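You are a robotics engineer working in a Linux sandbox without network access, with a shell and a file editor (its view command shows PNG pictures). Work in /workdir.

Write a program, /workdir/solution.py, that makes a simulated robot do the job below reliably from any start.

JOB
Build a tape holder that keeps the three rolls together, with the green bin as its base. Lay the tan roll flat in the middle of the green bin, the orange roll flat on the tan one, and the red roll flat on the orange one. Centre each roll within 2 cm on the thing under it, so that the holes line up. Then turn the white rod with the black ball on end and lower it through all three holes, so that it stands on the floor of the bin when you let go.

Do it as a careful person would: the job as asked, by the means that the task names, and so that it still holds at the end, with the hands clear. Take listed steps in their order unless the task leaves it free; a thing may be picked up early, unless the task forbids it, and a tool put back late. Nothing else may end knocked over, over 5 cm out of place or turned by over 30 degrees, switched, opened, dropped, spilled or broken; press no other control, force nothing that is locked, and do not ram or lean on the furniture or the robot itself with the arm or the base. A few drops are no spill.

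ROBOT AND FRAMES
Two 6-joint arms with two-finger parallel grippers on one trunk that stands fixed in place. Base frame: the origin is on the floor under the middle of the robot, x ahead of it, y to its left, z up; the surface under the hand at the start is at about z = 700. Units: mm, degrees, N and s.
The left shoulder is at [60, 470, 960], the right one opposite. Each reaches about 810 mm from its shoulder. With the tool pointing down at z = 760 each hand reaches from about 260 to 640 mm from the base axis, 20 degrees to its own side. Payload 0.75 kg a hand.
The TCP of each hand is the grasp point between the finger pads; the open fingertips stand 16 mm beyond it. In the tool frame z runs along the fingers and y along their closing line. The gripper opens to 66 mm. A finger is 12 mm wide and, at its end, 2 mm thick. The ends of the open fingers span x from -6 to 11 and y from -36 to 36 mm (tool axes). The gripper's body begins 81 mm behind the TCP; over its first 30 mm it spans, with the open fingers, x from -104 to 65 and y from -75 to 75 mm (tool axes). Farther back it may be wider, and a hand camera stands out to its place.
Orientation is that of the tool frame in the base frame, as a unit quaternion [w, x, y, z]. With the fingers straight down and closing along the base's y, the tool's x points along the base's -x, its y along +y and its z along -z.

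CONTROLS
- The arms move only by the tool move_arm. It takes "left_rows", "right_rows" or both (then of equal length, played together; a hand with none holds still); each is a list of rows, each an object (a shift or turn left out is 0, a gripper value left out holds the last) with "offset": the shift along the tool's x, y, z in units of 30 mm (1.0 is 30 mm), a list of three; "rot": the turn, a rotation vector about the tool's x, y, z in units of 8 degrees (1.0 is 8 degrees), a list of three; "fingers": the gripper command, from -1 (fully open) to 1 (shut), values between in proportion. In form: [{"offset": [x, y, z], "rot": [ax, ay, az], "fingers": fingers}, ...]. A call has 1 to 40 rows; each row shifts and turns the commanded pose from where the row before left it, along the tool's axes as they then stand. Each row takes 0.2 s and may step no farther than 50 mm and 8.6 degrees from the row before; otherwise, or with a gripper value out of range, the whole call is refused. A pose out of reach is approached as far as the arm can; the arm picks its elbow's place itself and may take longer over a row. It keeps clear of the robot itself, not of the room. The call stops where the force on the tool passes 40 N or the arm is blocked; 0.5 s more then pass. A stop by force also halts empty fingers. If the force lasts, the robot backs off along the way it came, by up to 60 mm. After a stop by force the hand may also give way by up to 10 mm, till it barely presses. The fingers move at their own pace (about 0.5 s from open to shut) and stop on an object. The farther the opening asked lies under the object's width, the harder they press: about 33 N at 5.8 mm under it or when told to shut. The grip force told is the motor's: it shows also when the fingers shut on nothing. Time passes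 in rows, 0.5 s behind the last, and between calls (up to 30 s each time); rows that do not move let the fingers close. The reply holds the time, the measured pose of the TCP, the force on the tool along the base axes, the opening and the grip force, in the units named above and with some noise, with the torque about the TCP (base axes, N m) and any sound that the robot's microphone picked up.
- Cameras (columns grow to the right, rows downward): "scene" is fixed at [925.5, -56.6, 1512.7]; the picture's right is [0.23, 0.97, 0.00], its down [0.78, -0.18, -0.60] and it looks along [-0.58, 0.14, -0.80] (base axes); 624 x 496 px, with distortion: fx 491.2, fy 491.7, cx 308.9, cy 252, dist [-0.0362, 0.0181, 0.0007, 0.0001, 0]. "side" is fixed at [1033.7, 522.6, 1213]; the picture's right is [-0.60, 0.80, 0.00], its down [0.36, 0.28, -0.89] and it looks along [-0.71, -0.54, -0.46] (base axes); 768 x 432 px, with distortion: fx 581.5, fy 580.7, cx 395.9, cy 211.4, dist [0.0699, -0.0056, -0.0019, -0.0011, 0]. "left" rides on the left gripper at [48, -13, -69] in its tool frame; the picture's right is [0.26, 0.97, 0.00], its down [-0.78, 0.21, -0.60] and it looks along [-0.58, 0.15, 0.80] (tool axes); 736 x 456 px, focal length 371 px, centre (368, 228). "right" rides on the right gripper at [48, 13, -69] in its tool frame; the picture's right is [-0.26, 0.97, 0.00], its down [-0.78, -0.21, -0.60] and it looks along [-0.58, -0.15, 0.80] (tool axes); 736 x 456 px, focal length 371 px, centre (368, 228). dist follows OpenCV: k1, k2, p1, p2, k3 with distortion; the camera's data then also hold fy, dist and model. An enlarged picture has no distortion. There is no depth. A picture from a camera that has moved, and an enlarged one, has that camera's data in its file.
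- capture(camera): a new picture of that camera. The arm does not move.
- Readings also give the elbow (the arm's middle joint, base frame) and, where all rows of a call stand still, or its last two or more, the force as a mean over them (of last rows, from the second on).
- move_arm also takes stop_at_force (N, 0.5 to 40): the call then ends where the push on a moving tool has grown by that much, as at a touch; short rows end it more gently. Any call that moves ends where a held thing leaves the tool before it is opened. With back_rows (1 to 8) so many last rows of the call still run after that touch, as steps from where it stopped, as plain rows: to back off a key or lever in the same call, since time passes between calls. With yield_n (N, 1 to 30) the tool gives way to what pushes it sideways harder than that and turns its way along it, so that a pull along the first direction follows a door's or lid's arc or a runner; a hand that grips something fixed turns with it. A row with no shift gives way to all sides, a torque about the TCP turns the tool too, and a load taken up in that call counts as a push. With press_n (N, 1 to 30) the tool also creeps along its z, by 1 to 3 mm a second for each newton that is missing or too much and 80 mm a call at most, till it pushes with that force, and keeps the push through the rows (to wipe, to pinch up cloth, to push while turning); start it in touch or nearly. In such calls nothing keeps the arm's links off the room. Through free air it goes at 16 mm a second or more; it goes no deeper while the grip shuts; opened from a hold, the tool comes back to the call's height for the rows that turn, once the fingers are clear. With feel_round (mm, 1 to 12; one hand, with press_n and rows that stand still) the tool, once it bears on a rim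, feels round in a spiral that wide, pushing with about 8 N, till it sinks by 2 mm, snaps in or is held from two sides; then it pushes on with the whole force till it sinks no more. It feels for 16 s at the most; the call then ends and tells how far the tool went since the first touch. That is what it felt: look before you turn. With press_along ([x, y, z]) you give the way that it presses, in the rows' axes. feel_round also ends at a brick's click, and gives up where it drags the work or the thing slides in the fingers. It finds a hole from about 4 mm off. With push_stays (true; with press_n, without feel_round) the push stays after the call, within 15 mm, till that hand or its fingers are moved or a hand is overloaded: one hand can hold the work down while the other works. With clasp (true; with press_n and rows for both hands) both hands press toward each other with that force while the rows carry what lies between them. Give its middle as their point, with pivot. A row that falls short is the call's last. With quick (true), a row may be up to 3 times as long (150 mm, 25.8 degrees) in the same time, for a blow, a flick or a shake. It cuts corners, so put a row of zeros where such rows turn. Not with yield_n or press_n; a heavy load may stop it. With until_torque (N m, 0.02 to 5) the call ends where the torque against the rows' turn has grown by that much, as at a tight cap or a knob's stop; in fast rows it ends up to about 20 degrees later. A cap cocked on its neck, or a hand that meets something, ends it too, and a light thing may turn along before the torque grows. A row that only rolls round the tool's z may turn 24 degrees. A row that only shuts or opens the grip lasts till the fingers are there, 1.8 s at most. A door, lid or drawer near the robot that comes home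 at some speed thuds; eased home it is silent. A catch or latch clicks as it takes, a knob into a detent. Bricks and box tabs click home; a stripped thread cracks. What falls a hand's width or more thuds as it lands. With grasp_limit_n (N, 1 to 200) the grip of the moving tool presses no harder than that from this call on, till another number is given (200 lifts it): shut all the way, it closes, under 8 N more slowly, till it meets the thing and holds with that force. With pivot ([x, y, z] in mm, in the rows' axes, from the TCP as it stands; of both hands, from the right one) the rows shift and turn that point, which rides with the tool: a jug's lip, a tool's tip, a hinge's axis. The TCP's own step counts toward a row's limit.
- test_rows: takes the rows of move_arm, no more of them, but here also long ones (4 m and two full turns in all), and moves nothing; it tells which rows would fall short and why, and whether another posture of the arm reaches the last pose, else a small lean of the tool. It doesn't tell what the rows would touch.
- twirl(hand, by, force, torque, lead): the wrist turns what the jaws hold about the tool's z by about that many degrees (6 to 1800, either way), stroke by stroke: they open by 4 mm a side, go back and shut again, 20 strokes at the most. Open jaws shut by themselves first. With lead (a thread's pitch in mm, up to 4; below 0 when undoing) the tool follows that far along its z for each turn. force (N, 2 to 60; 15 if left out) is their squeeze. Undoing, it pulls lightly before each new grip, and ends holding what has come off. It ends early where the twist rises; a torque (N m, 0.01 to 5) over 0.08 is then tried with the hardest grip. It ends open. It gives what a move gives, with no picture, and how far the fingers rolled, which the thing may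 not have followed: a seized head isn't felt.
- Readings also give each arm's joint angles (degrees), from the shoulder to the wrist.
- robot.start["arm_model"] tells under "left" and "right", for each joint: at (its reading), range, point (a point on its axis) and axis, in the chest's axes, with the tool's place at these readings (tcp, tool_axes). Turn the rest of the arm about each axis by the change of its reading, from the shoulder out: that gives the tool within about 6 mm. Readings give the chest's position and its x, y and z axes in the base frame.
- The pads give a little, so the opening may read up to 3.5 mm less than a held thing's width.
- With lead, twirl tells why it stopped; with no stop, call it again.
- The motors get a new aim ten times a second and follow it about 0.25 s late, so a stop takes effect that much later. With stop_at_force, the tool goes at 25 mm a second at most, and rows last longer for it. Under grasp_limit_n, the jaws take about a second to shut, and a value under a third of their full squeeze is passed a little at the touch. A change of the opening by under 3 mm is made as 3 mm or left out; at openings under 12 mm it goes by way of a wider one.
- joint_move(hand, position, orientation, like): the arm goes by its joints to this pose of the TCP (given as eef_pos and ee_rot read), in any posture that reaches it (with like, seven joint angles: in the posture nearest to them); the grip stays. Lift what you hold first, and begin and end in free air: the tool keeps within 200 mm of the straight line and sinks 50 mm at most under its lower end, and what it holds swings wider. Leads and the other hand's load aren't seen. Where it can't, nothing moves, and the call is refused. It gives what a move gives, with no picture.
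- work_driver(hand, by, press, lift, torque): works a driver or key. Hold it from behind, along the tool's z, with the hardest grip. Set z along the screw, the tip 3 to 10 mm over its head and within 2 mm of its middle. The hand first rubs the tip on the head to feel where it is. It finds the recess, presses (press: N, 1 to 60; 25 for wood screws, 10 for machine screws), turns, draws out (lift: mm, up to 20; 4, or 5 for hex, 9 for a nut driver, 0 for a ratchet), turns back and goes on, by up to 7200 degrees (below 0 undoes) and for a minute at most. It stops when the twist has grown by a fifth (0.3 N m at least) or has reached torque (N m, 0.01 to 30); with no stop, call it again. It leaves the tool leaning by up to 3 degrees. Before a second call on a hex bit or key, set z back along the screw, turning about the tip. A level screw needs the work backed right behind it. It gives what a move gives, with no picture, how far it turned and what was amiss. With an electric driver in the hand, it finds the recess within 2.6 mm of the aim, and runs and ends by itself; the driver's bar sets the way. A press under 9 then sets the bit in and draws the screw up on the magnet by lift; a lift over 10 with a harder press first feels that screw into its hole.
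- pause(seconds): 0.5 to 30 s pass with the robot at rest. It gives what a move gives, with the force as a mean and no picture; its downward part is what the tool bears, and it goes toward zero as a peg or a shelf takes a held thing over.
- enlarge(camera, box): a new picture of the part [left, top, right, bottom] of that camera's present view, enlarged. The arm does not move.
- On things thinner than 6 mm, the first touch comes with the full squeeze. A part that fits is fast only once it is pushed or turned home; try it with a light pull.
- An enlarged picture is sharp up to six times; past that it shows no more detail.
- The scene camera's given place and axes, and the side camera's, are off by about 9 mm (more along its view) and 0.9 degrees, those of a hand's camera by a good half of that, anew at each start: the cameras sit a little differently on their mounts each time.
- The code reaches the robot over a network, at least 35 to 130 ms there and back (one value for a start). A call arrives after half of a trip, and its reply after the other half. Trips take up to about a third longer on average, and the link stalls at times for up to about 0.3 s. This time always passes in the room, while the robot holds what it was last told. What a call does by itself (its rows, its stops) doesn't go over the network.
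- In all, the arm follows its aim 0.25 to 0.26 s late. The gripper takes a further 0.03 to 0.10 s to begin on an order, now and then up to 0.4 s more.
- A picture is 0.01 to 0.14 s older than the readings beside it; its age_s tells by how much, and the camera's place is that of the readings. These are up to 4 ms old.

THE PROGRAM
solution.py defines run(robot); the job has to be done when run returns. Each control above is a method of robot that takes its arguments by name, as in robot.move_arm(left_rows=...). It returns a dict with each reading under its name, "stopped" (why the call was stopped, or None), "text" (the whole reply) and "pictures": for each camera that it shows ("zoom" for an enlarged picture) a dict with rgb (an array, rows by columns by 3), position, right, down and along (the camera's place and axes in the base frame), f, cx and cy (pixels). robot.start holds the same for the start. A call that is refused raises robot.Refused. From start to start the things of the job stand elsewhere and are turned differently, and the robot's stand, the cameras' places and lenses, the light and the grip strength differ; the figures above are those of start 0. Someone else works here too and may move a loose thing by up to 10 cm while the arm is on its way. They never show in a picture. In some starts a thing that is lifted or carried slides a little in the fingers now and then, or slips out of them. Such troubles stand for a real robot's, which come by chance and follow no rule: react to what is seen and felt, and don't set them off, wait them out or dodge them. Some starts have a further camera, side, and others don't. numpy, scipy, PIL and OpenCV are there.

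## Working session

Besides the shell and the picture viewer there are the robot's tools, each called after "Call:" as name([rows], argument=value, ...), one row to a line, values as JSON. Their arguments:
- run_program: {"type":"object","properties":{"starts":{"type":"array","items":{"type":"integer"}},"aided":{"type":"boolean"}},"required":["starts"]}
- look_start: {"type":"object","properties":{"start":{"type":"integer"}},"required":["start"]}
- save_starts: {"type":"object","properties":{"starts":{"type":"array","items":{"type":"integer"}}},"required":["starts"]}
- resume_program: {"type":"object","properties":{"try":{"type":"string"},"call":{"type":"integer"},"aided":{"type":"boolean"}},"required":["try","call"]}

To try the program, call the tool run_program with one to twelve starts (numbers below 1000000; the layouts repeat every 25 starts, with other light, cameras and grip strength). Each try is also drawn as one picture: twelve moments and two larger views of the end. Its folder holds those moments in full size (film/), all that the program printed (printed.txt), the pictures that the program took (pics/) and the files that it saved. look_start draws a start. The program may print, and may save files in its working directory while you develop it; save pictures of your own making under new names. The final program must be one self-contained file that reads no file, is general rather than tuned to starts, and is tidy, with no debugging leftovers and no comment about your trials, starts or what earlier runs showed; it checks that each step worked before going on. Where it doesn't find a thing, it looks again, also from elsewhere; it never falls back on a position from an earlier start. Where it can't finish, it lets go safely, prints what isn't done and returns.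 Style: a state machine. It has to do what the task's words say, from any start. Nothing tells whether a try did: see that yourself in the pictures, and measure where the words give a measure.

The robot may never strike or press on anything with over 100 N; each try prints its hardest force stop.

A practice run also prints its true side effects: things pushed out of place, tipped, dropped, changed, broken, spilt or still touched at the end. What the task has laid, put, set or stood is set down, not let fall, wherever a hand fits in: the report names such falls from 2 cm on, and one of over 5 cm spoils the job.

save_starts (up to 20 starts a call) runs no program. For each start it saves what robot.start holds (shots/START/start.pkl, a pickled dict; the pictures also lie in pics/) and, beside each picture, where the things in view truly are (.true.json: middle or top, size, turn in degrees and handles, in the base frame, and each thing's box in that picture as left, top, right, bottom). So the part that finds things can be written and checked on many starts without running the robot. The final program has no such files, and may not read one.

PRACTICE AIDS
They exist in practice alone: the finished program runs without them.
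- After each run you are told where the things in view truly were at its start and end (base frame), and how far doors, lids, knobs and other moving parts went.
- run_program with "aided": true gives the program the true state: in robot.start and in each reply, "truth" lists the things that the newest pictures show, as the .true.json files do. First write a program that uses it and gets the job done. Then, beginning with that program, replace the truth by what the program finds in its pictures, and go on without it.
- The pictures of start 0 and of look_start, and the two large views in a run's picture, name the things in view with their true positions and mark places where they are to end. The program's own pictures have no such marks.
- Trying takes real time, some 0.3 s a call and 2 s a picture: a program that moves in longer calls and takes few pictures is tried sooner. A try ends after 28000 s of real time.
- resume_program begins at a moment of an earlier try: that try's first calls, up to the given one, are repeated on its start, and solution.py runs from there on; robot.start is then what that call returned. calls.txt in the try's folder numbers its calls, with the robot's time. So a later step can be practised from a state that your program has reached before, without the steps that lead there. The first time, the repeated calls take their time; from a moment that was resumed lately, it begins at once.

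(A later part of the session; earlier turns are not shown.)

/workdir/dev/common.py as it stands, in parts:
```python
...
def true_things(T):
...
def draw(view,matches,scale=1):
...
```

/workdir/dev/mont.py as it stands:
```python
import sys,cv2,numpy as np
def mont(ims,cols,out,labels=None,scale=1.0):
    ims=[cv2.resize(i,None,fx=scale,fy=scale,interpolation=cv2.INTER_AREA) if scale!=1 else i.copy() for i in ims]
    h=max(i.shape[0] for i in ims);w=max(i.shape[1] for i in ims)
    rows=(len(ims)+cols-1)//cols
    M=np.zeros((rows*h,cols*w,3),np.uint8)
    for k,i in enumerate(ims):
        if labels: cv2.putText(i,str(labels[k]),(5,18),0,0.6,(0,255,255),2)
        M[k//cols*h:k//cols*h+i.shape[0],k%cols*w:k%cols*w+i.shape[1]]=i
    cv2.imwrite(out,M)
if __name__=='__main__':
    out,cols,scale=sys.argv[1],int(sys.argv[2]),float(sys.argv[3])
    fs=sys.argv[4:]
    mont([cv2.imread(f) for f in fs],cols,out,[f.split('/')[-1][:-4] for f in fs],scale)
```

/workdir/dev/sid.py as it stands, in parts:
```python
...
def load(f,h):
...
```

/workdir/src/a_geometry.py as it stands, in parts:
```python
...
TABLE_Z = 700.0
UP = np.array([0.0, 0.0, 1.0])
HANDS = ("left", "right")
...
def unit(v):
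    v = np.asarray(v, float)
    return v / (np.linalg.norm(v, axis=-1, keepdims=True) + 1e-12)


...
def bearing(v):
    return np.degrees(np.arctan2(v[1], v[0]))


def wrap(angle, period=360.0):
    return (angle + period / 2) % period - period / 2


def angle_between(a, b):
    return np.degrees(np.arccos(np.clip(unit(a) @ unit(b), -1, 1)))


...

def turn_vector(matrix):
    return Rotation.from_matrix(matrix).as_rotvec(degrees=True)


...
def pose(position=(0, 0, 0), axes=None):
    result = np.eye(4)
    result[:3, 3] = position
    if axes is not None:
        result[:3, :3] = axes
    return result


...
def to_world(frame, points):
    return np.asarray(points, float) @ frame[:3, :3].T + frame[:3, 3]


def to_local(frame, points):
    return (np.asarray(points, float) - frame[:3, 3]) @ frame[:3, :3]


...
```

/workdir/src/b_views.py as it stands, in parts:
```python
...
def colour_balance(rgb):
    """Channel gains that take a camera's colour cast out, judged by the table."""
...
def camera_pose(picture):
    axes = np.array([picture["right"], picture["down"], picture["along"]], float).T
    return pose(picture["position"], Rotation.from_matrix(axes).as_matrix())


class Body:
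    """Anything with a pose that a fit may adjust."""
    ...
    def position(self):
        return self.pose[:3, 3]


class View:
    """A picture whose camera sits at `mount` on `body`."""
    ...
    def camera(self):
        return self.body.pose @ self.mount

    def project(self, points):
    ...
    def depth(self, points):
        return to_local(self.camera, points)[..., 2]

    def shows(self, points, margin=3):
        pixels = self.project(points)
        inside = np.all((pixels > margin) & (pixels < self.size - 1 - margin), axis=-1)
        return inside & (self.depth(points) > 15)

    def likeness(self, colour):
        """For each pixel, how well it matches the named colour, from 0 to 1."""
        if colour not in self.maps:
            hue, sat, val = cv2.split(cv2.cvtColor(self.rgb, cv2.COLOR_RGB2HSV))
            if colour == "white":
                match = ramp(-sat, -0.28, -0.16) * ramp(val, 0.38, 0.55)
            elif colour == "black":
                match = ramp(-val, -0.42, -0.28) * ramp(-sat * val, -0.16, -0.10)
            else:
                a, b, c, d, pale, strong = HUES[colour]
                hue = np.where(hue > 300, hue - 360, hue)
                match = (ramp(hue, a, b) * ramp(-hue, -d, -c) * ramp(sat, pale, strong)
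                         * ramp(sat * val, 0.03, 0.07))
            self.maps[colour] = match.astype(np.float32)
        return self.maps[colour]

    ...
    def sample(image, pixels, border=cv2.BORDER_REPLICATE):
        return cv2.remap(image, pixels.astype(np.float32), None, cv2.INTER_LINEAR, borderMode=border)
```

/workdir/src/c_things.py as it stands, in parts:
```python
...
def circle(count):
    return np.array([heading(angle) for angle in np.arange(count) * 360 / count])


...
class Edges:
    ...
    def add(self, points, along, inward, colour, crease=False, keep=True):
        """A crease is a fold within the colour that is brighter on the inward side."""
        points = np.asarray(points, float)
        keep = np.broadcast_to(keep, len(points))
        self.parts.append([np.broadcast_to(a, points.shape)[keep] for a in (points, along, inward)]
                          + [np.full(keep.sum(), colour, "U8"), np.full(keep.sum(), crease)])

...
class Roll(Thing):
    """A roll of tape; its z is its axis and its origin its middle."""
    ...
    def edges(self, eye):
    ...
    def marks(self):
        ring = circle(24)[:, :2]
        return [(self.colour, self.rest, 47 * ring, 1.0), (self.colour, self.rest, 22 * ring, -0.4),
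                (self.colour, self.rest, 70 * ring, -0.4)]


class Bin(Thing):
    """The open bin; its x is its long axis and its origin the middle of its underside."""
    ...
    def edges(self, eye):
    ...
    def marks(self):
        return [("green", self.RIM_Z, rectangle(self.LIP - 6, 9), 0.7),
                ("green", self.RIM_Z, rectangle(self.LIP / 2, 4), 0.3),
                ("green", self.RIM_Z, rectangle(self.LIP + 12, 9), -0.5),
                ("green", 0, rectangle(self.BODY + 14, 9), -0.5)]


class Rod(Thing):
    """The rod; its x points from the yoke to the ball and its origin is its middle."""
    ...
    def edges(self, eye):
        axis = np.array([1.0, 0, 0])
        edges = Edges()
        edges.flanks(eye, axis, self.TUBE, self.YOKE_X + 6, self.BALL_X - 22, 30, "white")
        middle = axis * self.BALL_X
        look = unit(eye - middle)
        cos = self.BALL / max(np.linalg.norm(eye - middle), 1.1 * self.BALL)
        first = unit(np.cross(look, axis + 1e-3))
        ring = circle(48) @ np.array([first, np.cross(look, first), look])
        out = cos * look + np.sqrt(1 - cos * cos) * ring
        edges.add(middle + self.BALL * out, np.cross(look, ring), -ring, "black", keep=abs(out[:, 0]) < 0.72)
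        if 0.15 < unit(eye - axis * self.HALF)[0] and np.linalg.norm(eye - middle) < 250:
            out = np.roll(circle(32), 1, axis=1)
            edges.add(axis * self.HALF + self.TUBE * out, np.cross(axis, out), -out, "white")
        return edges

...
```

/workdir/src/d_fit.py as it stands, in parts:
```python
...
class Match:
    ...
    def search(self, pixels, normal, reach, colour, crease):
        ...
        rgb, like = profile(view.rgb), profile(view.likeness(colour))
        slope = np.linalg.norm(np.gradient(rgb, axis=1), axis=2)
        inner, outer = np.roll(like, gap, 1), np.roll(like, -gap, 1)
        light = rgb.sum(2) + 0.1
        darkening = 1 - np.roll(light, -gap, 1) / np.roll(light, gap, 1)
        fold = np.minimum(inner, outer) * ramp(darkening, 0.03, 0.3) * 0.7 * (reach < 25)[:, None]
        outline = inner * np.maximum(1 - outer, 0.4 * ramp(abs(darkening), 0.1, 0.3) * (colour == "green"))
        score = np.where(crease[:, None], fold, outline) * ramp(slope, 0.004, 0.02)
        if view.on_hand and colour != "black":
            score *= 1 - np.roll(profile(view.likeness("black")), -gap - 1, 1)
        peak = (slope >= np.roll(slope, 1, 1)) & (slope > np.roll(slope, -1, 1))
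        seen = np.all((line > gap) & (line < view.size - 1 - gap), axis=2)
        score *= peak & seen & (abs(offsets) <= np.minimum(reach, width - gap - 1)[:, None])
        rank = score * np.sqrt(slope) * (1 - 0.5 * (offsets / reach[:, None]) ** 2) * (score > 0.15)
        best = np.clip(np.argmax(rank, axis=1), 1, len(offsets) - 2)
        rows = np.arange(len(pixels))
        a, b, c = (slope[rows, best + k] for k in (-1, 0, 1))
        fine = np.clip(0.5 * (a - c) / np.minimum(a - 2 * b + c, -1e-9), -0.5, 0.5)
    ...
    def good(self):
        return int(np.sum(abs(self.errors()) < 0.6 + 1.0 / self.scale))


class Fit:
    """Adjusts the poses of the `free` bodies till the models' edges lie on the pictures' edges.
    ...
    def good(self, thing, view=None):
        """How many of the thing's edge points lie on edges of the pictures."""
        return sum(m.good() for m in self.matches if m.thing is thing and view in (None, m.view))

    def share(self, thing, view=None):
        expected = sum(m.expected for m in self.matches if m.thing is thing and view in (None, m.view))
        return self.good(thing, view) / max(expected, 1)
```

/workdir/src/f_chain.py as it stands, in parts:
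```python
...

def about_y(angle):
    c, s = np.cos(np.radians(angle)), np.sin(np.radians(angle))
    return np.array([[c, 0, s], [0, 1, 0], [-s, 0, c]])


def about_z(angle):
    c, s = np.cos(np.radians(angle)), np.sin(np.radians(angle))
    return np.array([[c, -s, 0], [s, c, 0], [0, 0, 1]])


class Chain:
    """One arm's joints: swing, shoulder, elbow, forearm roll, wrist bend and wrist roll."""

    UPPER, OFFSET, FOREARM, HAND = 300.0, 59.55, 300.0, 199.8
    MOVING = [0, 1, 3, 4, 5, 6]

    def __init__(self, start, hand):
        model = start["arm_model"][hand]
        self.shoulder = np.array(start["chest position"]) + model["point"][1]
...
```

View /workdir/dev/a.png

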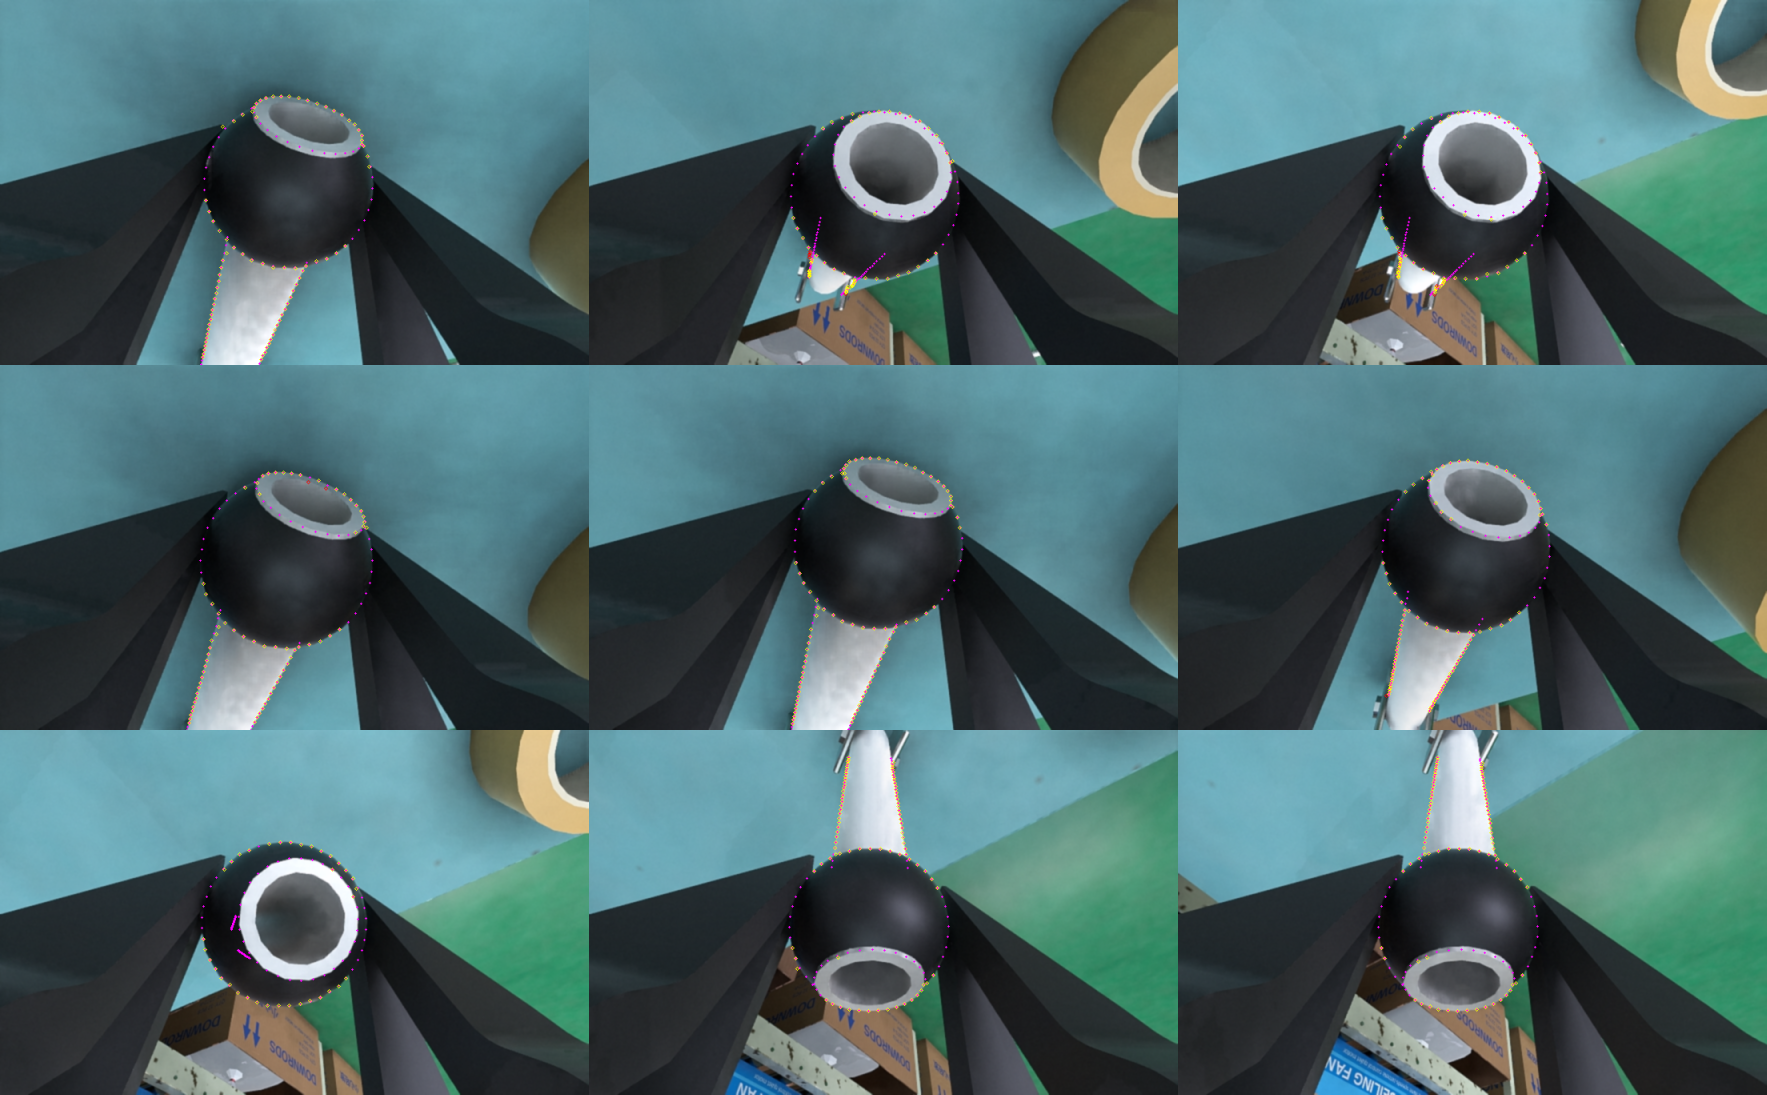

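```bash
cd /workdir; python3 - <<'EOF'
s=open('src/c_things.py').read()
s=s.replace('''            edges.add(axis * self.HALF + self.TUBE * out, np.cross(axis, out), -out, "white")
''','''            end = np.where(out @ eye > self.TUBE, self.HALF - 1.3, self.HALF)[:, None] * axis
            edges.add(end + self.TUBE * out, np.cross(axis, out), -out, "grey")
''')
open('src/c_things.py','w').write(s)
s=open('src/b_views.py').read()
s=s.replace('''            if colour == "white":
''','''            if colour in ("white", "grey"):
''')
open('src/b_views.py','w').write(s)
s=open('src/d_fit.py').read()
s=s.replace('''        if view.on_hand and colour != "black":
''','''        if colour not in ("black", "grey"):  # Where a black finger covers a thing, that isn't its edge.
''')
open('src/d_fit.py','w').write(s)
EOF
cat > src/e_find.py <<'EOF'

# ---------------------------------------------------------------- finding things

CELL = 4.0
GRID = np.stack(np.meshgrid(np.arange(100, 900, CELL), np.arange(-720, 720, CELL), indexing="ij"), -1)
HELD_STILL = 1e-3


def from_above(view, colour, z):
    """The colour's likeness at each cell of the grid, in the level plane at height z."""
    points = np.dstack([GRID, np.full(GRID.shape[:2], z)])
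    pixels = np.where(view.shows(points, 0)[..., None], view.project(points), -9)
    return view.sample(view.likeness(colour), pixels, cv2.BORDER_CONSTANT)


def table_area(view):
    """The cells within the outline of the table, as far as the picture shows it."""
    table = cv2.morphologyEx((from_above(view, "table", TABLE_Z) > 0.5).astype(np.uint8),
                             cv2.MORPH_OPEN, np.ones((9, 9)))
    area = np.zeros_like(table)
    count, labels, stats, _ = cv2.connectedComponentsWithStats(table)
    if count > 1:
        large = 1 + np.flatnonzero(stats[1:, cv2.CC_STAT_AREA] > 0.15 * stats[1:, cv2.CC_STAT_AREA].max())
        cv2.fillConvexPoly(area, cv2.convexHull(cv2.findNonZero(np.isin(labels, large).astype(np.uint8))), 1)
    return area


def likely_poses(thing, view, base=TABLE_Z, count=3):
    """The places where the picture looks most as if the thing lay flat at the height `base`."""
    z = base + thing.rest
    layers = [(from_above(view, colour, z + height), points, weight)
              for colour, height, points, weight in thing.marks()]
    half = int(thing.radius / CELL) + 8
    scores = np.zeros((len(thing.yaws), *GRID.shape[:2]), np.float32)
    for score, yaw in zip(scores, thing.yaws):
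        for image, points, weight in layers:
            cells = np.round(points @ about_z(yaw)[:2, :2].T / CELL).astype(int) + half
            kernel = np.zeros((2 * half + 1, 2 * half + 1), np.float32)
            np.add.at(kernel, tuple(cells.T), weight / len(points))
            score += cv2.filter2D(image, -1, kernel, borderType=cv2.BORDER_CONSTANT)
    best = scores.max(0) * cv2.dilate(table_area(view), np.ones((31, 31)))
    poses = []
    while len(poses) < count and best.max() > 0.15:
        cell = np.unravel_index(best.argmax(), best.shape)
        poses.append(pose([*GRID[cell], z], about_z(thing.yaws[scores[:, cell[0], cell[1]].argmax()])))
        best[np.linalg.norm(GRID - GRID[cell], axis=-1) < 45] = 0
    return poses


def best_fit(thing, views, guesses, doubt, others=(), reaches=(16, 8, 4, 2)):
    """Fits the thing from each guess. Where one fit is sound, the thing is left in the best pose."""
    before, best = thing.pose, None
    for guess in guesses:
        thing.pose = guess
        fit = Fit([(view, thing) for view in views], {thing: doubt}, reaches, others)
        merit = sum(fit.good(thing, view) * fit.share(thing, view) for view in views)
        if any(fit.confirms(thing, view) for view in views) and (best is None or merit > best[0]):
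            best = merit, thing.pose
    thing.pose = before if best is None else best[1]
    return best is not None
EOF
python3 - <<'EOF'
s=open('/workdir/src/f_chain.py').read()
i=s.index('def about_y');j=s.index('class Chain')
fn=s[i:j]
open('/workdir/src/f_chain.py','w').write(s[:i]+s[j:])
a=open('/workdir/src/a_geometry.py').read()
a=a.replace('def turn_vector',fn+'def turn_vector')
open('/workdir/src/a_geometry.py','w').write(a)
EOF
cat > dev/t8.py <<'EOF'
import sys;sys.path.insert(0,'/workdir/dev')
from common import *
bad=[]
for n in range(33):
    S=pickle.load(open(f'shots/{n}/start.pkl','rb'));TT=[]
    for f in glob.glob(f'shots/{n}/pics/*.true.json'): TT+=json.load(open(f))['things']
    T=true_things(TT)
    for c in('scene','side'):
        p=S['pictures'][c];v=View(p,Body(camera_pose(p)),colour_balance(p['rgb']));line=f'{n:2d} {c:5s}';t0=time.time();ms=[]
        for k,th in dict(bin=Bin(),tan=Roll('tan',48),orange=Roll('orange',50),red=Roll('red',48),rod=Rod()).items():
            line+=f' |{k}'
            for g in likely_poses(th,v):
                th.pose=g;F=Fit([(v,th)],{th:[30,30,10,.5,.5,20]},[16,8,4,2]);ms+=F.matches
                ok=k in T and np.linalg.norm(v.project(th.position)-v.project(T[k].position))*v.depth(th.position)/v.focal[0]<50
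                if ok and k=='rod': ok=angle_between(th.axis,T[k].axis)<10
                if ok and k=='bin': ok=abs(wrap(bearing(th.pose[:3,0])-T[k].t['yaw'],180))<8
                line+=f" {'*' if ok else ''}{F.good(th)}/{F.share(th):.2f}"
        print(line,'%.1fs'%(time.time()-t0))
        cv2.imwrite(f'/tmp/d_{n}_{c}.png',draw(v,ms,1))
EOF
python3 dev/t8.py
```

```text
 0 scene |bin *142/0.81 1/0.01 18/0.09 |tan *113/0.60 7/0.04 14/0.07 |orange *118/0.63 16/0.09 7/0.04 |red *162/0.90 11/0.06 8/0.05 |rod *84/0.98 *49/0.57 6/0.07 1.4s
 0 side  |bin *152/0.81 14/0.11 5/0.03 |tan *150/0.79 *14/0.07 151/0.79 |orange *156/0.82 *14/0.07 11/0.06 |red *174/0.92 *6/0.03 14/0.07 |rod *87/0.92 16/0.17 31/0.34 1.3s
 1 scene |bin 72/0.37 1/0.01 *78/0.40 |tan *155/0.82 11/0.06 6/0.03 |orange *104/0.55 8/0.04 14/0.07 |red *119/0.63 *29/0.15 15/0.08 |rod *85/0.99 54/0.63 54/0.63 1.3s
 1 side  |bin 0/0.00 0/0.00 30/0.16 |tan *158/0.83 *18/0.09 *152/0.80 |orange *144/0.76 *17/0.09 8/0.04 |red *174/0.92 *6/0.03 10/0.05 |rod 57/0.55 55/0.53 *82/0.96 1.3s
 2 scene |bin *121/0.68 15/0.08 9/0.05 |tan *146/0.78 12/0.06 15/0.08 |orange *110/0.59 9/0.05 11/0.06 |red *129/0.74 14/0.08 11/0.07 |rod *86/0.98 46/0.53 27/0.31 1.4s
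 2 side  |bin *100/0.56 34/0.19 6/0.04 |tan *136/0.72 *12/0.07 137/0.72 |orange *138/0.73 *133/0.70 152/0.80 |red *142/0.74 *19/0.10 *12/0.06 |rod *38/0.40 30/0.30 38/0.46 1.4s
 3 scene |bin *72/0.37 6/0.03 0/0.00 |tan *116/0.62 *20/0.11 12/0.06 |orange *114/0.60 *19/0.10 16/0.08 |red *117/0.62 *41/0.22 12/0.06 |rod *86/1.00 27/0.30 47/0.55 1.4s
 3 side  |bin 1/0.01 0/0.00 36/0.19 |tan *169/0.89 *23/0.12 145/0.77 |orange *149/0.78 *6/0.03 10/0.05 |red *178/0.94 *75/0.40 6/0.03 |rod 59/0.58 33/0.36 22/0.23 1.4s
 4 scene |bin *125/0.64 0/0.00 1/0.01 |tan *132/0.70 9/0.05 13/0.07 |orange *127/0.68 16/0.09 12/0.06 |red *164/0.89 13/0.08 6/0.05 |rod *84/0.98 23/0.27 30/0.34 1.4s
 4 side  |bin 0/0.00 16/0.10 0/0.00 |tan *122/0.65 *14/0.07 11/0.06 |orange *143/0.75 *134/0.71 *15/0.08 |red *180/0.94 *14/0.07 *174/0.91 |rod *95/0.90 *55/0.51 27/0.28 1.4s
 5 scene |bin *149/0.77 1/0.01 4/0.02 |tan *125/0.66 *40/0.21 15/0.08 |orange *145/0.76 *10/0.05 10/0.05 |red *167/0.88 *7/0.04 21/0.11 |rod *83/0.94 37/0.43 25/0.26 1.3s
 5 side  |bin 4/0.02 *152/0.90 14/0.08 |tan *118/0.62 *22/0.12 152/0.80 |orange *134/0.71 *6/0.03 16/0.08 |red *176/0.93 *5/0.03 10/0.06 |rod *35/0.38 38/0.49 15/0.17 1.4s
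 6 scene |bin *50/0.28 *133/0.75 6/0.03 |tan *128/0.68 *34/0.18 135/0.71 |orange *142/0.75 *25/0.13 12/0.06 |red *157/0.83 14/0.07 11/0.06 |rod *86/1.00 *34/0.40 18/0.20 1.4s
 6 side  |bin 5/0.03 6/0.04 1/0.01 |tan *165/0.87 *21/0.11 15/0.08 |orange *149/0.79 *22/0.12 14/0.07 |red *180/0.96 *27/0.14 12/0.06 |rod *90/0.87 34/0.38 28/0.33 1.4s
 7 scene |bin 2/0.01 4/0.02 9/0.05 |tan *132/0.70 *27/0.14 153/0.81 |orange *152/0.80 *7/0.04 10/0.05 |red *150/0.79 *14/0.07 13/0.07 |rod *89/0.99 23/0.24 14/0.16 1.4s
 7 side  |bin 16/0.09 *47/0.25 *118/0.63 |tan *102/0.54 12/0.06 14/0.07 |orange *169/0.89 *12/0.06 13/0.07 |red *177/0.94 *6/0.03 11/0.06 |rod *79/0.93 60/0.58 34/0.40 1.4s
 8 scene |bin *94/0.48 5/0.03 61/0.31 |tan *138/0.73 12/0.06 10/0.05 |orange *148/0.79 18/0.10 8/0.04 |red *172/0.93 10/0.05 9/0.05 |rod *86/1.00 26/0.29 *46/0.53 1.4s
 8 side  |bin 0/0.00 3/0.02 17/0.09 |tan *134/0.71 *34/0.18 13/0.07 |orange *152/0.80 *27/0.14 *152/0.80 |red *177/0.92 *27/0.14 *163/0.86 |rod 83/0.81 80/0.78 *81/0.95 1.4s
 9 scene |bin 0/0.00 0/0.00 *128/0.67 |tan *138/0.73 *14/0.07 11/0.06 |orange *157/0.84 16/0.09 12/0.06 |red *176/0.95 13/0.07 11/0.06 |rod *80/0.93 24/0.28 46/0.53 1.3s
 9 side  |bin 1/0.01 *51/0.28 15/0.08 |tan *146/0.76 *23/0.12 157/0.82 |orange *156/0.82 *14/0.07 22/0.12 |red *172/0.91 *13/0.07 18/0.09 |rod *71/0.83 24/0.28 34/0.32 1.3s
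10 scene |bin *79/0.42 *155/0.82 4/0.03 |tan *146/0.77 *24/0.13 11/0.06 |orange *144/0.76 *10/0.05 14/0.07 |red *160/0.85 *14/0.07 19/0.10 |rod *72/0.82 21/0.23 12/0.13 1.3s
10 side  |bin *121/0.66 32/0.17 *121/0.66 |tan *138/0.72 *16/0.08 25/0.13 |orange *144/0.76 11/0.06 *8/0.05 |red *175/0.93 *12/0.06 9/0.05 |rod 12/0.11 *57/0.66 35/0.40 1.4s
11 scene |bin *142/0.72 3/0.02 3/0.02 |tan *113/0.60 6/0.03 8/0.04 |orange *166/0.91 7/0.05 10/0.07 |red *173/0.95 9/0.05 9/0.05 |rod *90/0.96 42/0.44 53/0.55 1.4s
11 side  |bin 39/0.21 0/0.00 12/0.07 |tan *150/0.79 *4/0.02 154/0.81 |orange *148/0.77 *13/0.07 12/0.06 |red *172/0.91 *14/0.07 15/0.08 |rod *73/0.75 *34/0.37 21/0.23 1.4s
12 scene |bin *103/0.53 4/0.02 2/0.01 |tan *124/0.66 9/0.05 14/0.07 |orange *118/0.62 *28/0.15 13/0.07 |red *165/0.88 *39/0.21 17/0.09 |rod *85/0.99 *47/0.55 21/0.23 1.4s
12 side  |bin 5/0.04 4/0.02 0/0.00 |tan *165/0.87 *14/0.07 12/0.06 |orange *159/0.85 *16/0.09 9/0.05 |red *166/0.88 *3/0.02 12/0.06 |rod *61/0.68 32/0.37 21/0.24 1.4s
13 scene |bin *158/0.76 2/0.01 50/0.24 |tan *131/0.70 137/0.73 *33/0.18 |orange *135/0.72 *32/0.17 12/0.06 |red *138/0.75 11/0.06 11/0.06 |rod *85/0.99 46/0.53 *42/0.49 1.4s
13 side  |bin 16/0.09 *33/0.18 *136/0.73 |tan *142/0.75 169/0.90 16/0.08 |orange *160/0.85 21/0.11 17/0.09 |red *175/0.93 *15/0.08 10/0.05 |rod *75/0.83 *48/0.52 *40/0.42 1.3s
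14 scene |bin *98/0.50 1/0.01 2/0.01 |tan *160/0.85 14/0.07 13/0.07 |orange *138/0.75 17/0.09 10/0.05 |red *161/0.88 9/0.05 10/0.06 |rod *86/1.00 48/0.56 16/0.17 1.2s
14 side  |bin 4/0.02 5/0.03 3/0.02 |tan *141/0.75 *19/0.10 10/0.06 |orange *115/0.60 *18/0.09 23/0.12 |red *173/0.91 *22/0.12 *160/0.84 |rod *73/0.78 18/0.17 28/0.27 1.3s
15 scene |bin *147/0.75 23/0.12 1/0.01 |tan *123/0.66 122/0.65 11/0.06 |orange *119/0.63 *40/0.21 12/0.06 |red *153/0.81 12/0.06 9/0.05 |rod *85/0.99 *51/0.59 33/0.38 1.4s
15 side  |bin *32/0.16 *185/0.94 16/0.09 |tan *159/0.84 *20/0.11 15/0.08 |orange *121/0.64 *13/0.07 12/0.06 |red *181/0.96 *25/0.13 10/0.05 |rod *64/0.73 24/0.28 37/0.43 1.4s
16 scene |bin *139/0.71 77/0.39 1/0.01 |tan *145/0.78 12/0.06 8/0.04 |orange *117/0.63 14/0.07 13/0.07 |red *160/0.86 9/0.05 10/0.05 |rod *86/1.00 59/0.69 11/0.13 1.4s
16 side  |bin *122/0.69 25/0.14 *118/0.66 |tan *150/0.79 *6/0.03 8/0.04 |orange *168/0.88 *22/0.12 *21/0.11 |red *151/0.79 *21/0.11 *19/0.10 |rod *56/0.59 30/0.33 26/0.24 1.4s
17 scene |bin 25/0.14 *130/0.67 52/0.27 |tan *117/0.63 13/0.07 8/0.04 |orange *134/0.72 11/0.06 14/0.07 |red *148/0.80 9/0.05 10/0.05 |rod *86/1.00 46/0.53 15/0.17 1.3s
17 side  |bin 4/0.02 0/0.00 0/0.00 |tan *154/0.81 *25/0.14 10/0.06 |orange *128/0.67 *14/0.07 12/0.06 |red *145/0.76 *11/0.06 14/0.07 |rod *55/0.62 34/0.38 30/0.34 1.2s
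18 scene |bin 1/0.01 *51/0.27 1/0.01 |tan *140/0.74 *21/0.11 17/0.09 |orange *131/0.69 *26/0.14 6/0.03 |red *166/0.88 12/0.06 10/0.05 |rod *86/1.00 51/0.59 26/0.30 1.3s
18 side  |bin *23/0.13 37/0.20 6/0.04 |tan *148/0.78 *13/0.07 161/0.85 |orange *182/0.95 *20/0.11 *180/0.94 |red *174/0.92 *17/0.09 13/0.07 |rod *82/0.92 29/0.34 31/0.36 1.3s
19 scene |bin *117/0.60 2/0.01 3/0.02 |tan *111/0.59 9/0.05 10/0.05 |orange *105/0.57 11/0.06 9/0.05 |red *148/0.82 8/0.05 12/0.07 |rod *86/1.00 *50/0.58 14/0.16 1.3s
19 side  |bin *94/0.56 2/0.02 20/0.12 |tan *112/0.59 153/0.80 *23/0.12 |orange *175/0.92 *16/0.08 20/0.11 |red *182/0.96 *11/0.07 9/0.05 |rod 45/0.52 44/0.51 44/0.51 1.3s
20 scene |bin 2/0.01 1/0.01 1/0.01 |tan *153/0.81 *12/0.06 12/0.06 |orange *159/0.85 *12/0.06 12/0.06 |red *180/0.96 *174/0.93 9/0.05 |rod *45/0.52 30/0.35 24/0.28 1.3s
20 side  |bin 31/0.17 *129/0.70 1/0.01 |tan *151/0.79 *10/0.05 14/0.07 |orange *156/0.82 *17/0.09 16/0.08 |red *176/0.93 *174/0.92 15/0.08 |rod *87/0.96 24/0.26 34/0.40 1.3s
21 scene |bin *106/0.55 0/0.00 2/0.01 |tan *135/0.71 14/0.07 17/0.09 |orange *141/0.75 14/0.07 11/0.06 |red *178/0.97 8/0.04 8/0.04 |rod *86/1.00 23/0.27 33/0.37 1.3s
21 side  |bin 0/0.00 17/0.11 0/0.00 |tan *123/0.65 *21/0.11 8/0.04 |orange *126/0.66 *18/0.09 16/0.08 |red *155/0.81 *16/0.08 *162/0.85 |rod *79/0.86 *40/0.48 15/0.17 1.3s
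22 scene |bin *159/0.82 0/0.00 1/0.01 |tan 138/0.73 *136/0.72 6/0.03 |orange *147/0.77 14/0.07 15/0.08 |red *175/0.93 *15/0.08 17/0.09 |rod *87/0.95 32/0.34 24/0.25 1.3s
22 side  |bin *124/0.73 18/0.12 *45/0.27 |tan *168/0.88 156/0.82 *14/0.07 |orange *157/0.83 *18/0.09 *12/0.06 |red *153/0.81 *15/0.08 13/0.07 |rod *34/0.40 31/0.36 10/0.11 1.4s
23 scene |bin 2/0.01 *57/0.29 0/0.00 |tan *130/0.69 103/0.54 9/0.05 |orange *102/0.54 *124/0.65 13/0.07 |red *142/0.75 *7/0.04 25/0.13 |rod *86/1.00 56/0.65 17/0.19 1.3s
23 side  |bin 29/0.16 2/0.01 55/0.29 |tan *120/0.63 *13/0.07 21/0.11 |orange *122/0.65 *8/0.04 20/0.11 |red *167/0.89 *166/0.88 11/0.06 |rod *84/0.92 64/0.59 19/0.21 1.4s
24 scene |bin *109/0.56 1/0.01 5/0.03 |tan *109/0.58 10/0.05 10/0.05 |orange *135/0.71 *18/0.10 29/0.15 |red *159/0.84 *22/0.12 19/0.10 |rod *84/0.98 37/0.41 22/0.24 1.3s
24 side  |bin 7/0.04 41/0.24 23/0.13 |tan *112/0.59 15/0.08 38/0.20 |orange *144/0.76 38/0.20 17/0.09 |red *171/0.90 *73/0.39 9/0.06 |rod *94/0.90 *92/0.88 28/0.31 1.2s
25 scene |bin *141/0.74 1/0.01 1/0.01 |tan *161/0.85 *27/0.14 11/0.06 |orange *153/0.81 *10/0.05 14/0.07 |red *173/0.92 *19/0.10 14/0.07 |rod *88/0.96 18/0.19 *60/0.65 1.3s
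25 side  |bin 24/0.13 *123/0.75 15/0.11 |tan 34/0.18 18/0.09 16/0.08 |orange *139/0.74 *9/0.06 9/0.05 |red *184/0.97 *11/0.07 8/0.05 |rod *58/0.55 13/0.15 29/0.32 1.3s
26 scene |bin 2/0.01 2/0.01 1/0.01 |tan *126/0.66 *128/0.67 17/0.09 |orange *107/0.57 8/0.04 9/0.05 |red *132/0.73 11/0.06 10/0.06 |rod *88/0.96 26/0.29 52/0.58 1.3s
26 side  |bin *29/0.15 *137/0.74 3/0.02 |tan *158/0.84 *8/0.04 130/0.68 |orange *134/0.71 *14/0.07 12/0.06 |red *171/0.90 *14/0.07 7/0.04 |rod *43/0.48 22/0.24 23/0.27 1.3s
27 scene |bin *122/0.62 0/0.00 8/0.04 |tan *129/0.69 11/0.06 9/0.05 |orange *117/0.62 *25/0.13 13/0.07 |red *145/0.77 11/0.06 16/0.08 |rod *85/0.99 *52/0.60 9/0.10 1.3s
27 side  |bin 6/0.04 *150/0.80 *148/0.79 |tan *112/0.59 *25/0.13 *120/0.63 |orange *162/0.86 *3/0.02 21/0.11 |red *173/0.91 *9/0.05 11/0.06 |rod 16/0.27 *53/0.62 29/0.35 1.3s
28 scene |bin 4/0.02 *127/0.65 1/0.01 |tan *109/0.58 *23/0.12 14/0.07 |orange *20/0.11 11/0.06 13/0.07 |red *169/0.92 14/0.08 8/0.05 |rod *90/0.95 22/0.26 17/0.19 1.3s
28 side  |bin 48/0.33 49/0.30 57/0.33 |tan *148/0.78 *11/0.07 14/0.07 |orange 7/0.04 28/0.15 3/0.02 |red *154/0.81 *24/0.13 *9/0.05 |rod *80/0.80 47/0.50 *50/0.51 1.3s
29 scene |bin *65/0.34 *154/0.81 6/0.03 |tan *119/0.63 *15/0.08 159/0.84 |orange *152/0.80 *14/0.07 12/0.06 |red *172/0.91 *118/0.62 14/0.07 |rod *42/0.49 34/0.40 30/0.35 1.3s
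29 side  |bin 1/0.01 18/0.11 1/0.01 |tan *121/0.64 *12/0.06 9/0.05 |orange *140/0.73 *137/0.72 12/0.06 |red *175/0.92 *23/0.12 18/0.09 |rod *93/0.88 *65/0.61 31/0.33 1.3s
30 scene |bin *95/0.53 0/0.00 15/0.09 |tan *104/0.55 10/0.05 13/0.07 |orange *97/0.54 5/0.03 18/0.10 |red *114/0.67 12/0.08 13/0.08 |rod *91/0.99 25/0.28 39/0.41 1.3s
30 side  |bin *165/0.91 *73/0.40 10/0.05 |tan *149/0.78 *10/0.05 9/0.05 |orange *165/0.87 *22/0.12 *23/0.12 |red *163/0.86 *14/0.07 *162/0.85 |rod *34/0.40 25/0.29 *29/0.33 1.4s
31 scene |bin 24/0.12 0/0.00 0/0.00 |tan *123/0.65 *27/0.14 151/0.79 |orange *166/0.87 *13/0.07 12/0.06 |red *158/0.83 *13/0.07 17/0.09 |rod *83/0.94 33/0.37 *53/0.61 1.3s
31 side  |bin 39/0.24 25/0.13 20/0.12 |tan *103/0.54 *110/0.57 *26/0.14 |orange *141/0.74 *7/0.04 52/0.27 |red *164/0.87 *8/0.04 12/0.07 |rod *84/0.81 25/0.27 17/0.21 1.3s
32 scene |bin *170/0.81 0/0.00 5/0.03 |tan *163/0.87 7/0.04 11/0.06 |orange *132/0.69 *20/0.11 11/0.06 |red *166/0.87 *20/0.11 14/0.07 |rod *83/0.92 *46/0.50 12/0.13 1.3s
32 side  |bin 17/0.12 16/0.11 16/0.09 |tan *140/0.74 *10/0.05 8/0.04 |orange *161/0.85 *16/0.08 20/0.11 |red *156/0.82 *15/0.08 *157/0.82 |rod *86/0.80 *34/0.32 24/0.28 1.3s
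```

```bash
cd /workdir; cat > dev/t9.py <<'EOF'
import sys;sys.path.insert(0,'/workdir/dev')
from common import *
ims=[]
for a in sys.argv[1:]:
    n,c=a.split(':');S=pickle.load(open(f'shots/{n}/start.pkl','rb'))
    p=S['pictures'][c];v=View(p,Body(camera_pose(p)),colour_balance(p['rgb']))
    ims.append(cv2.imread(f'/tmp/d_{n}_{c}.png'))
    ims.append((np.dstack([v.likeness('white'),v.likeness('green'),v.likeness('tan')])*255).astype(np.uint8))
mont(ims,4,'dev/a.png',[a for a in sys.argv[1:] for _ in (0,1)],.66)
EOF
python3 dev/t9.py 7:scene 20:scene 22:scene 31:scene 1:side 6:side 28:scene 29:side
```

```text
(no output)
```

View /workdir/dev/a.png

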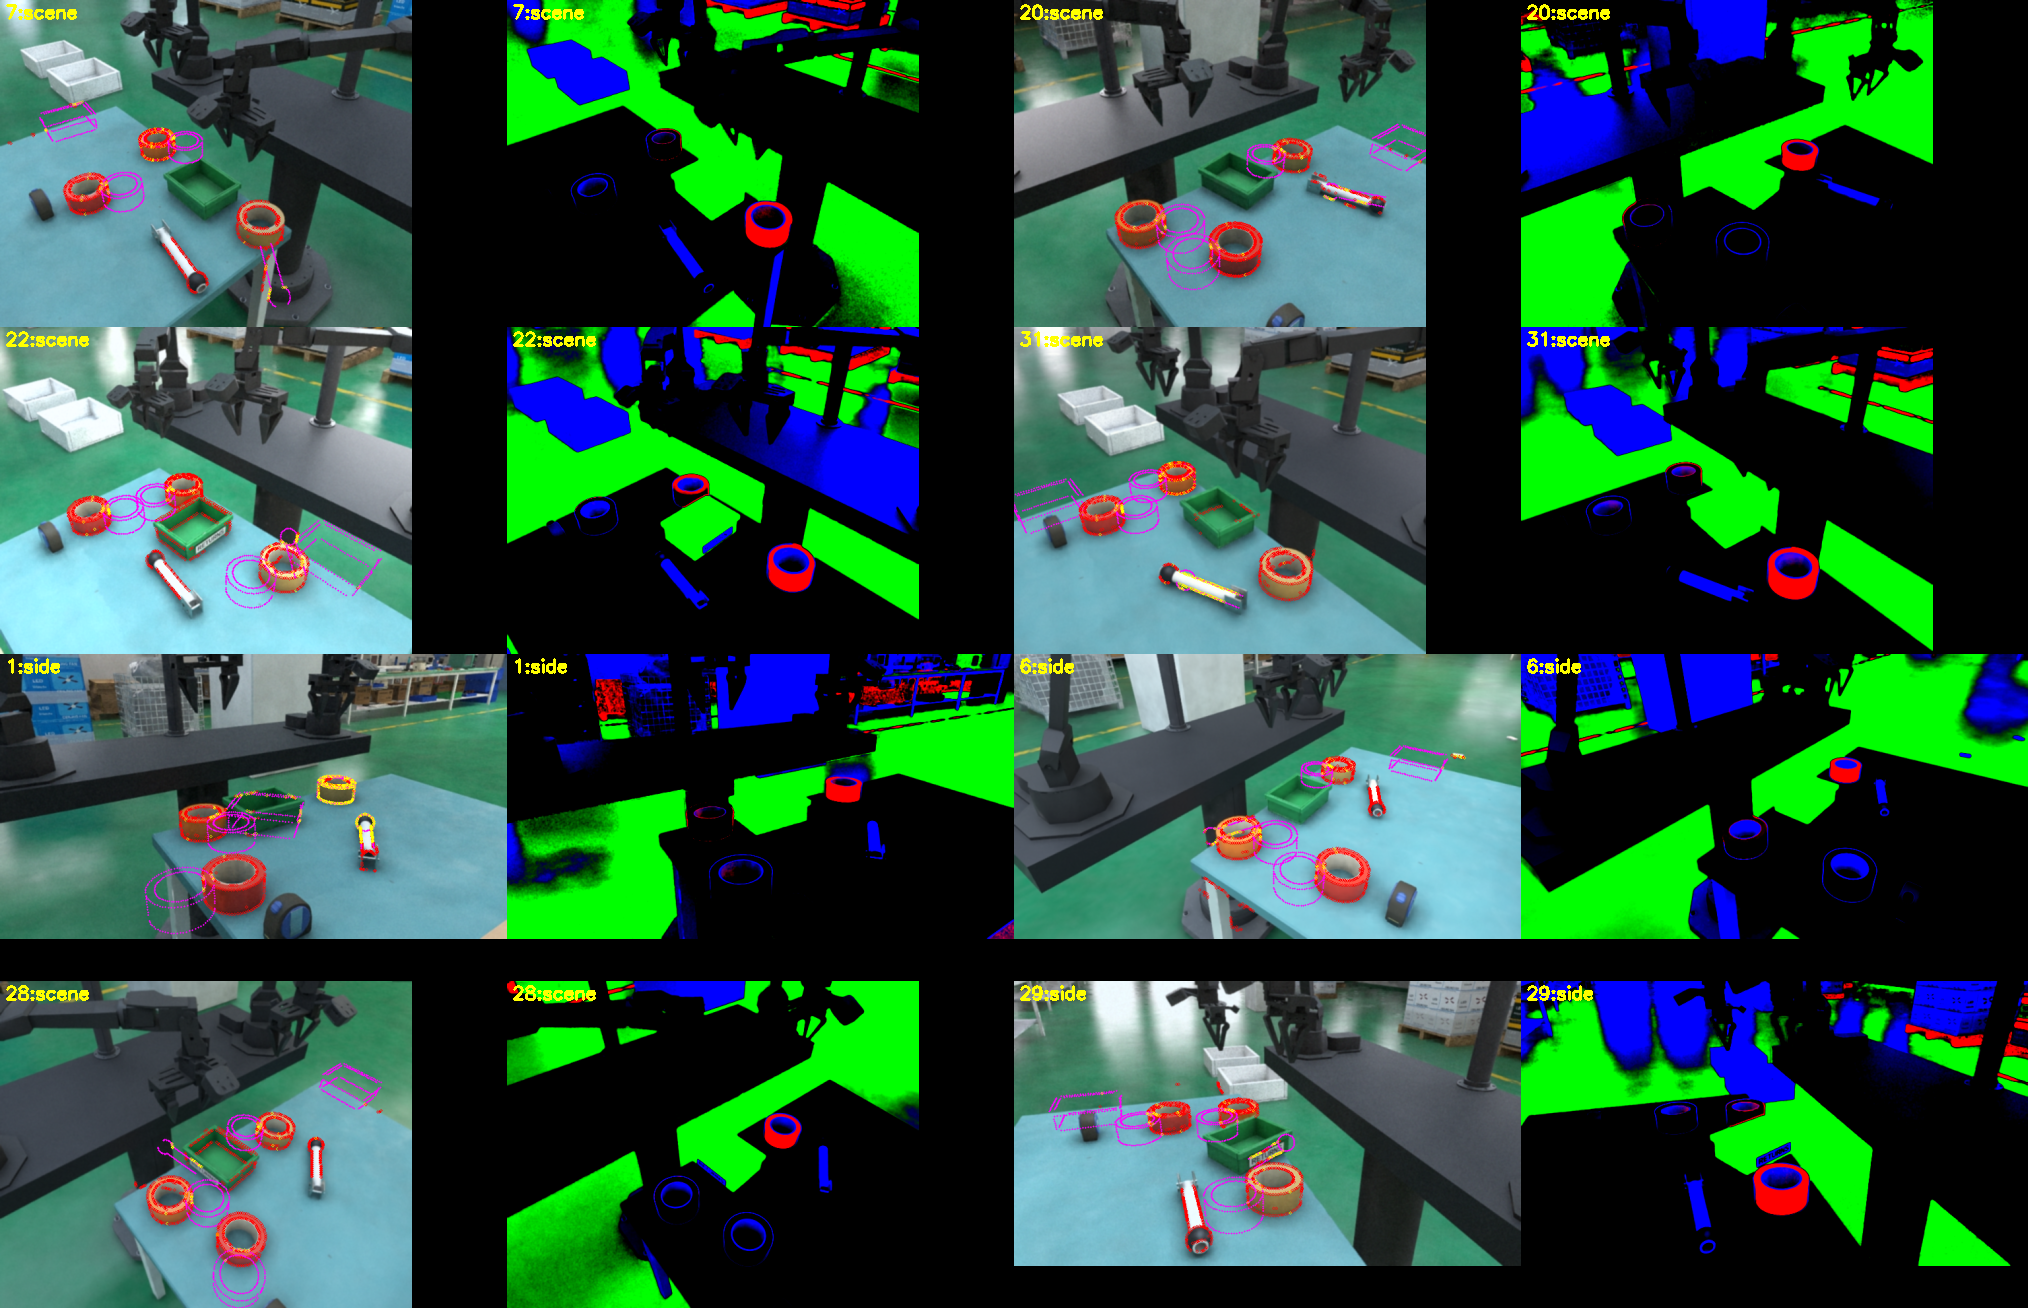

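```bash
cd /workdir; cat > dev/t10.py <<'EOF'
import sys;sys.path.insert(0,'/workdir/dev')
from common import *
R={k:[] for k in('tan','orange','red')}
for n in range(33):
    S=pickle.load(open(f'shots/{n}/start.pkl','rb'));TT=[]
    for f in glob.glob(f'shots/{n}/pics/*.true.json'): TT+=json.load(open(f))['things']
    T=true_things(TT)
    for c in('scene','side','left','right'):
        p=S['pictures'][c];b=Body(camera_pose(p));v=View(p,b,colour_balance(p['rgb']))
        hsv=cv2.cvtColor(v.rgb,cv2.COLOR_RGB2HSV)
        for k in R:
            if k not in T or not v.shows(T[k].position[None],20)[0]: continue
            th=Roll(k,T[k].rest*2);th.pose=T[k].pose;F=Fit([(v,th)],{th:[30,30,10,.5,.5,20]},[35,16,8,4,2])
            if F.share(th)<.45: continue
            o=circle(36);eye=to_local(th.pose,v.camera[:3,3]);f=o@unit(eye*[1,1,0])>.4
            top=v.sample(hsv,v.project(to_world(th.pose,48*o+UP*th.rest))[None])[0]
            sd=v.sample(hsv,v.project(to_world(th.pose,54*o[f]))[None])[0]
            top[:,0]=wrap(top[:,0]);sd[:,0]=wrap(sd[:,0])
            R[k].append(np.r_[np.median(top,0),np.median(sd,0),n,c in HANDS])
for k in R:
    a=np.array(R[k]);print(k,len(a))
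    for hnd in(0,1):
        for q in(0,5,50,95,100): print('  ',hnd,q,np.percentile(a[a[:,7]==hnd,:6],q,axis=0))
EOF
python3 dev/t10.py
```

```text
tan 85
   0 0 [37.4   0.3   0.62 39.52  0.29  0.28]
   0 5 [39.49  0.32  0.69 41.68  0.35  0.34]
   0 50 [42.    0.41  0.79 48.23  0.43  0.44]
   0 95 [ 46.99   0.48   0.9  133.11   0.56   0.54]
   0 100 [ 56.31   0.5    0.97 142.1    0.69   0.61]
   1 0 [  37.49    0.29    0.73 -166.83    0.15    0.38]
   1 5 [38.61  0.3   0.76 18.77  0.15  0.39]
   1 50 [40.85  0.37  0.85 65.42  0.21  0.52]
   1 95 [44.1   0.43  0.9  97.53  0.37  0.84]
   1 100 [ 44.14   0.44   0.93 102.59   0.37   0.84]
orange 84
   0 0 [20.23  0.43  0.76 20.75  0.39  0.37]
   0 5 [23.43  0.47  0.82 21.72  0.58  0.42]
   0 50 [26.05  0.63  0.93 24.26  0.71  0.53]
   0 95 [31.76  0.76  1.03 69.46  0.75  0.67]
   0 100 [ 36.64   0.77   1.08 137.5    0.79   0.79]
   1 0 [21.    0.25  0.2  19.16  0.35  0.35]
   1 5 [21.55  0.4   0.72 20.47  0.38  0.45]
   1 50 [24.7   0.52  0.94 22.37  0.45  0.58]
   1 95 [32.93  0.68  1.   25.41  0.58  0.79]
   1 100 [40.49  0.7   1.01 29.09  0.58  0.93]
red 99
   0 0 [-0.94  0.44  0.71 -8.22  0.3   0.35]
   0 5 [-0.5   0.47  0.77 -3.62  0.4   0.39]
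   0 50 [3.76 0.61 0.89 2.65 0.64 0.51]
   0 95 [5.51 0.74 1.   3.97 0.7  0.62]
   0 100 [6.82 0.75 1.02 4.56 0.72 0.69]
   1 0 [-0.55  0.47  0.67 -3.94  0.39  0.31]
   1 5 [-0.39  0.5   0.74 -1.22  0.47  0.39]
   1 50 [2.93 0.64 0.9  1.64 0.56 0.48]
   1 95 [5.34 0.73 1.02 2.76 0.65 0.64]
   1 100 [6.73 0.74 1.06 3.14 0.67 0.77]
```

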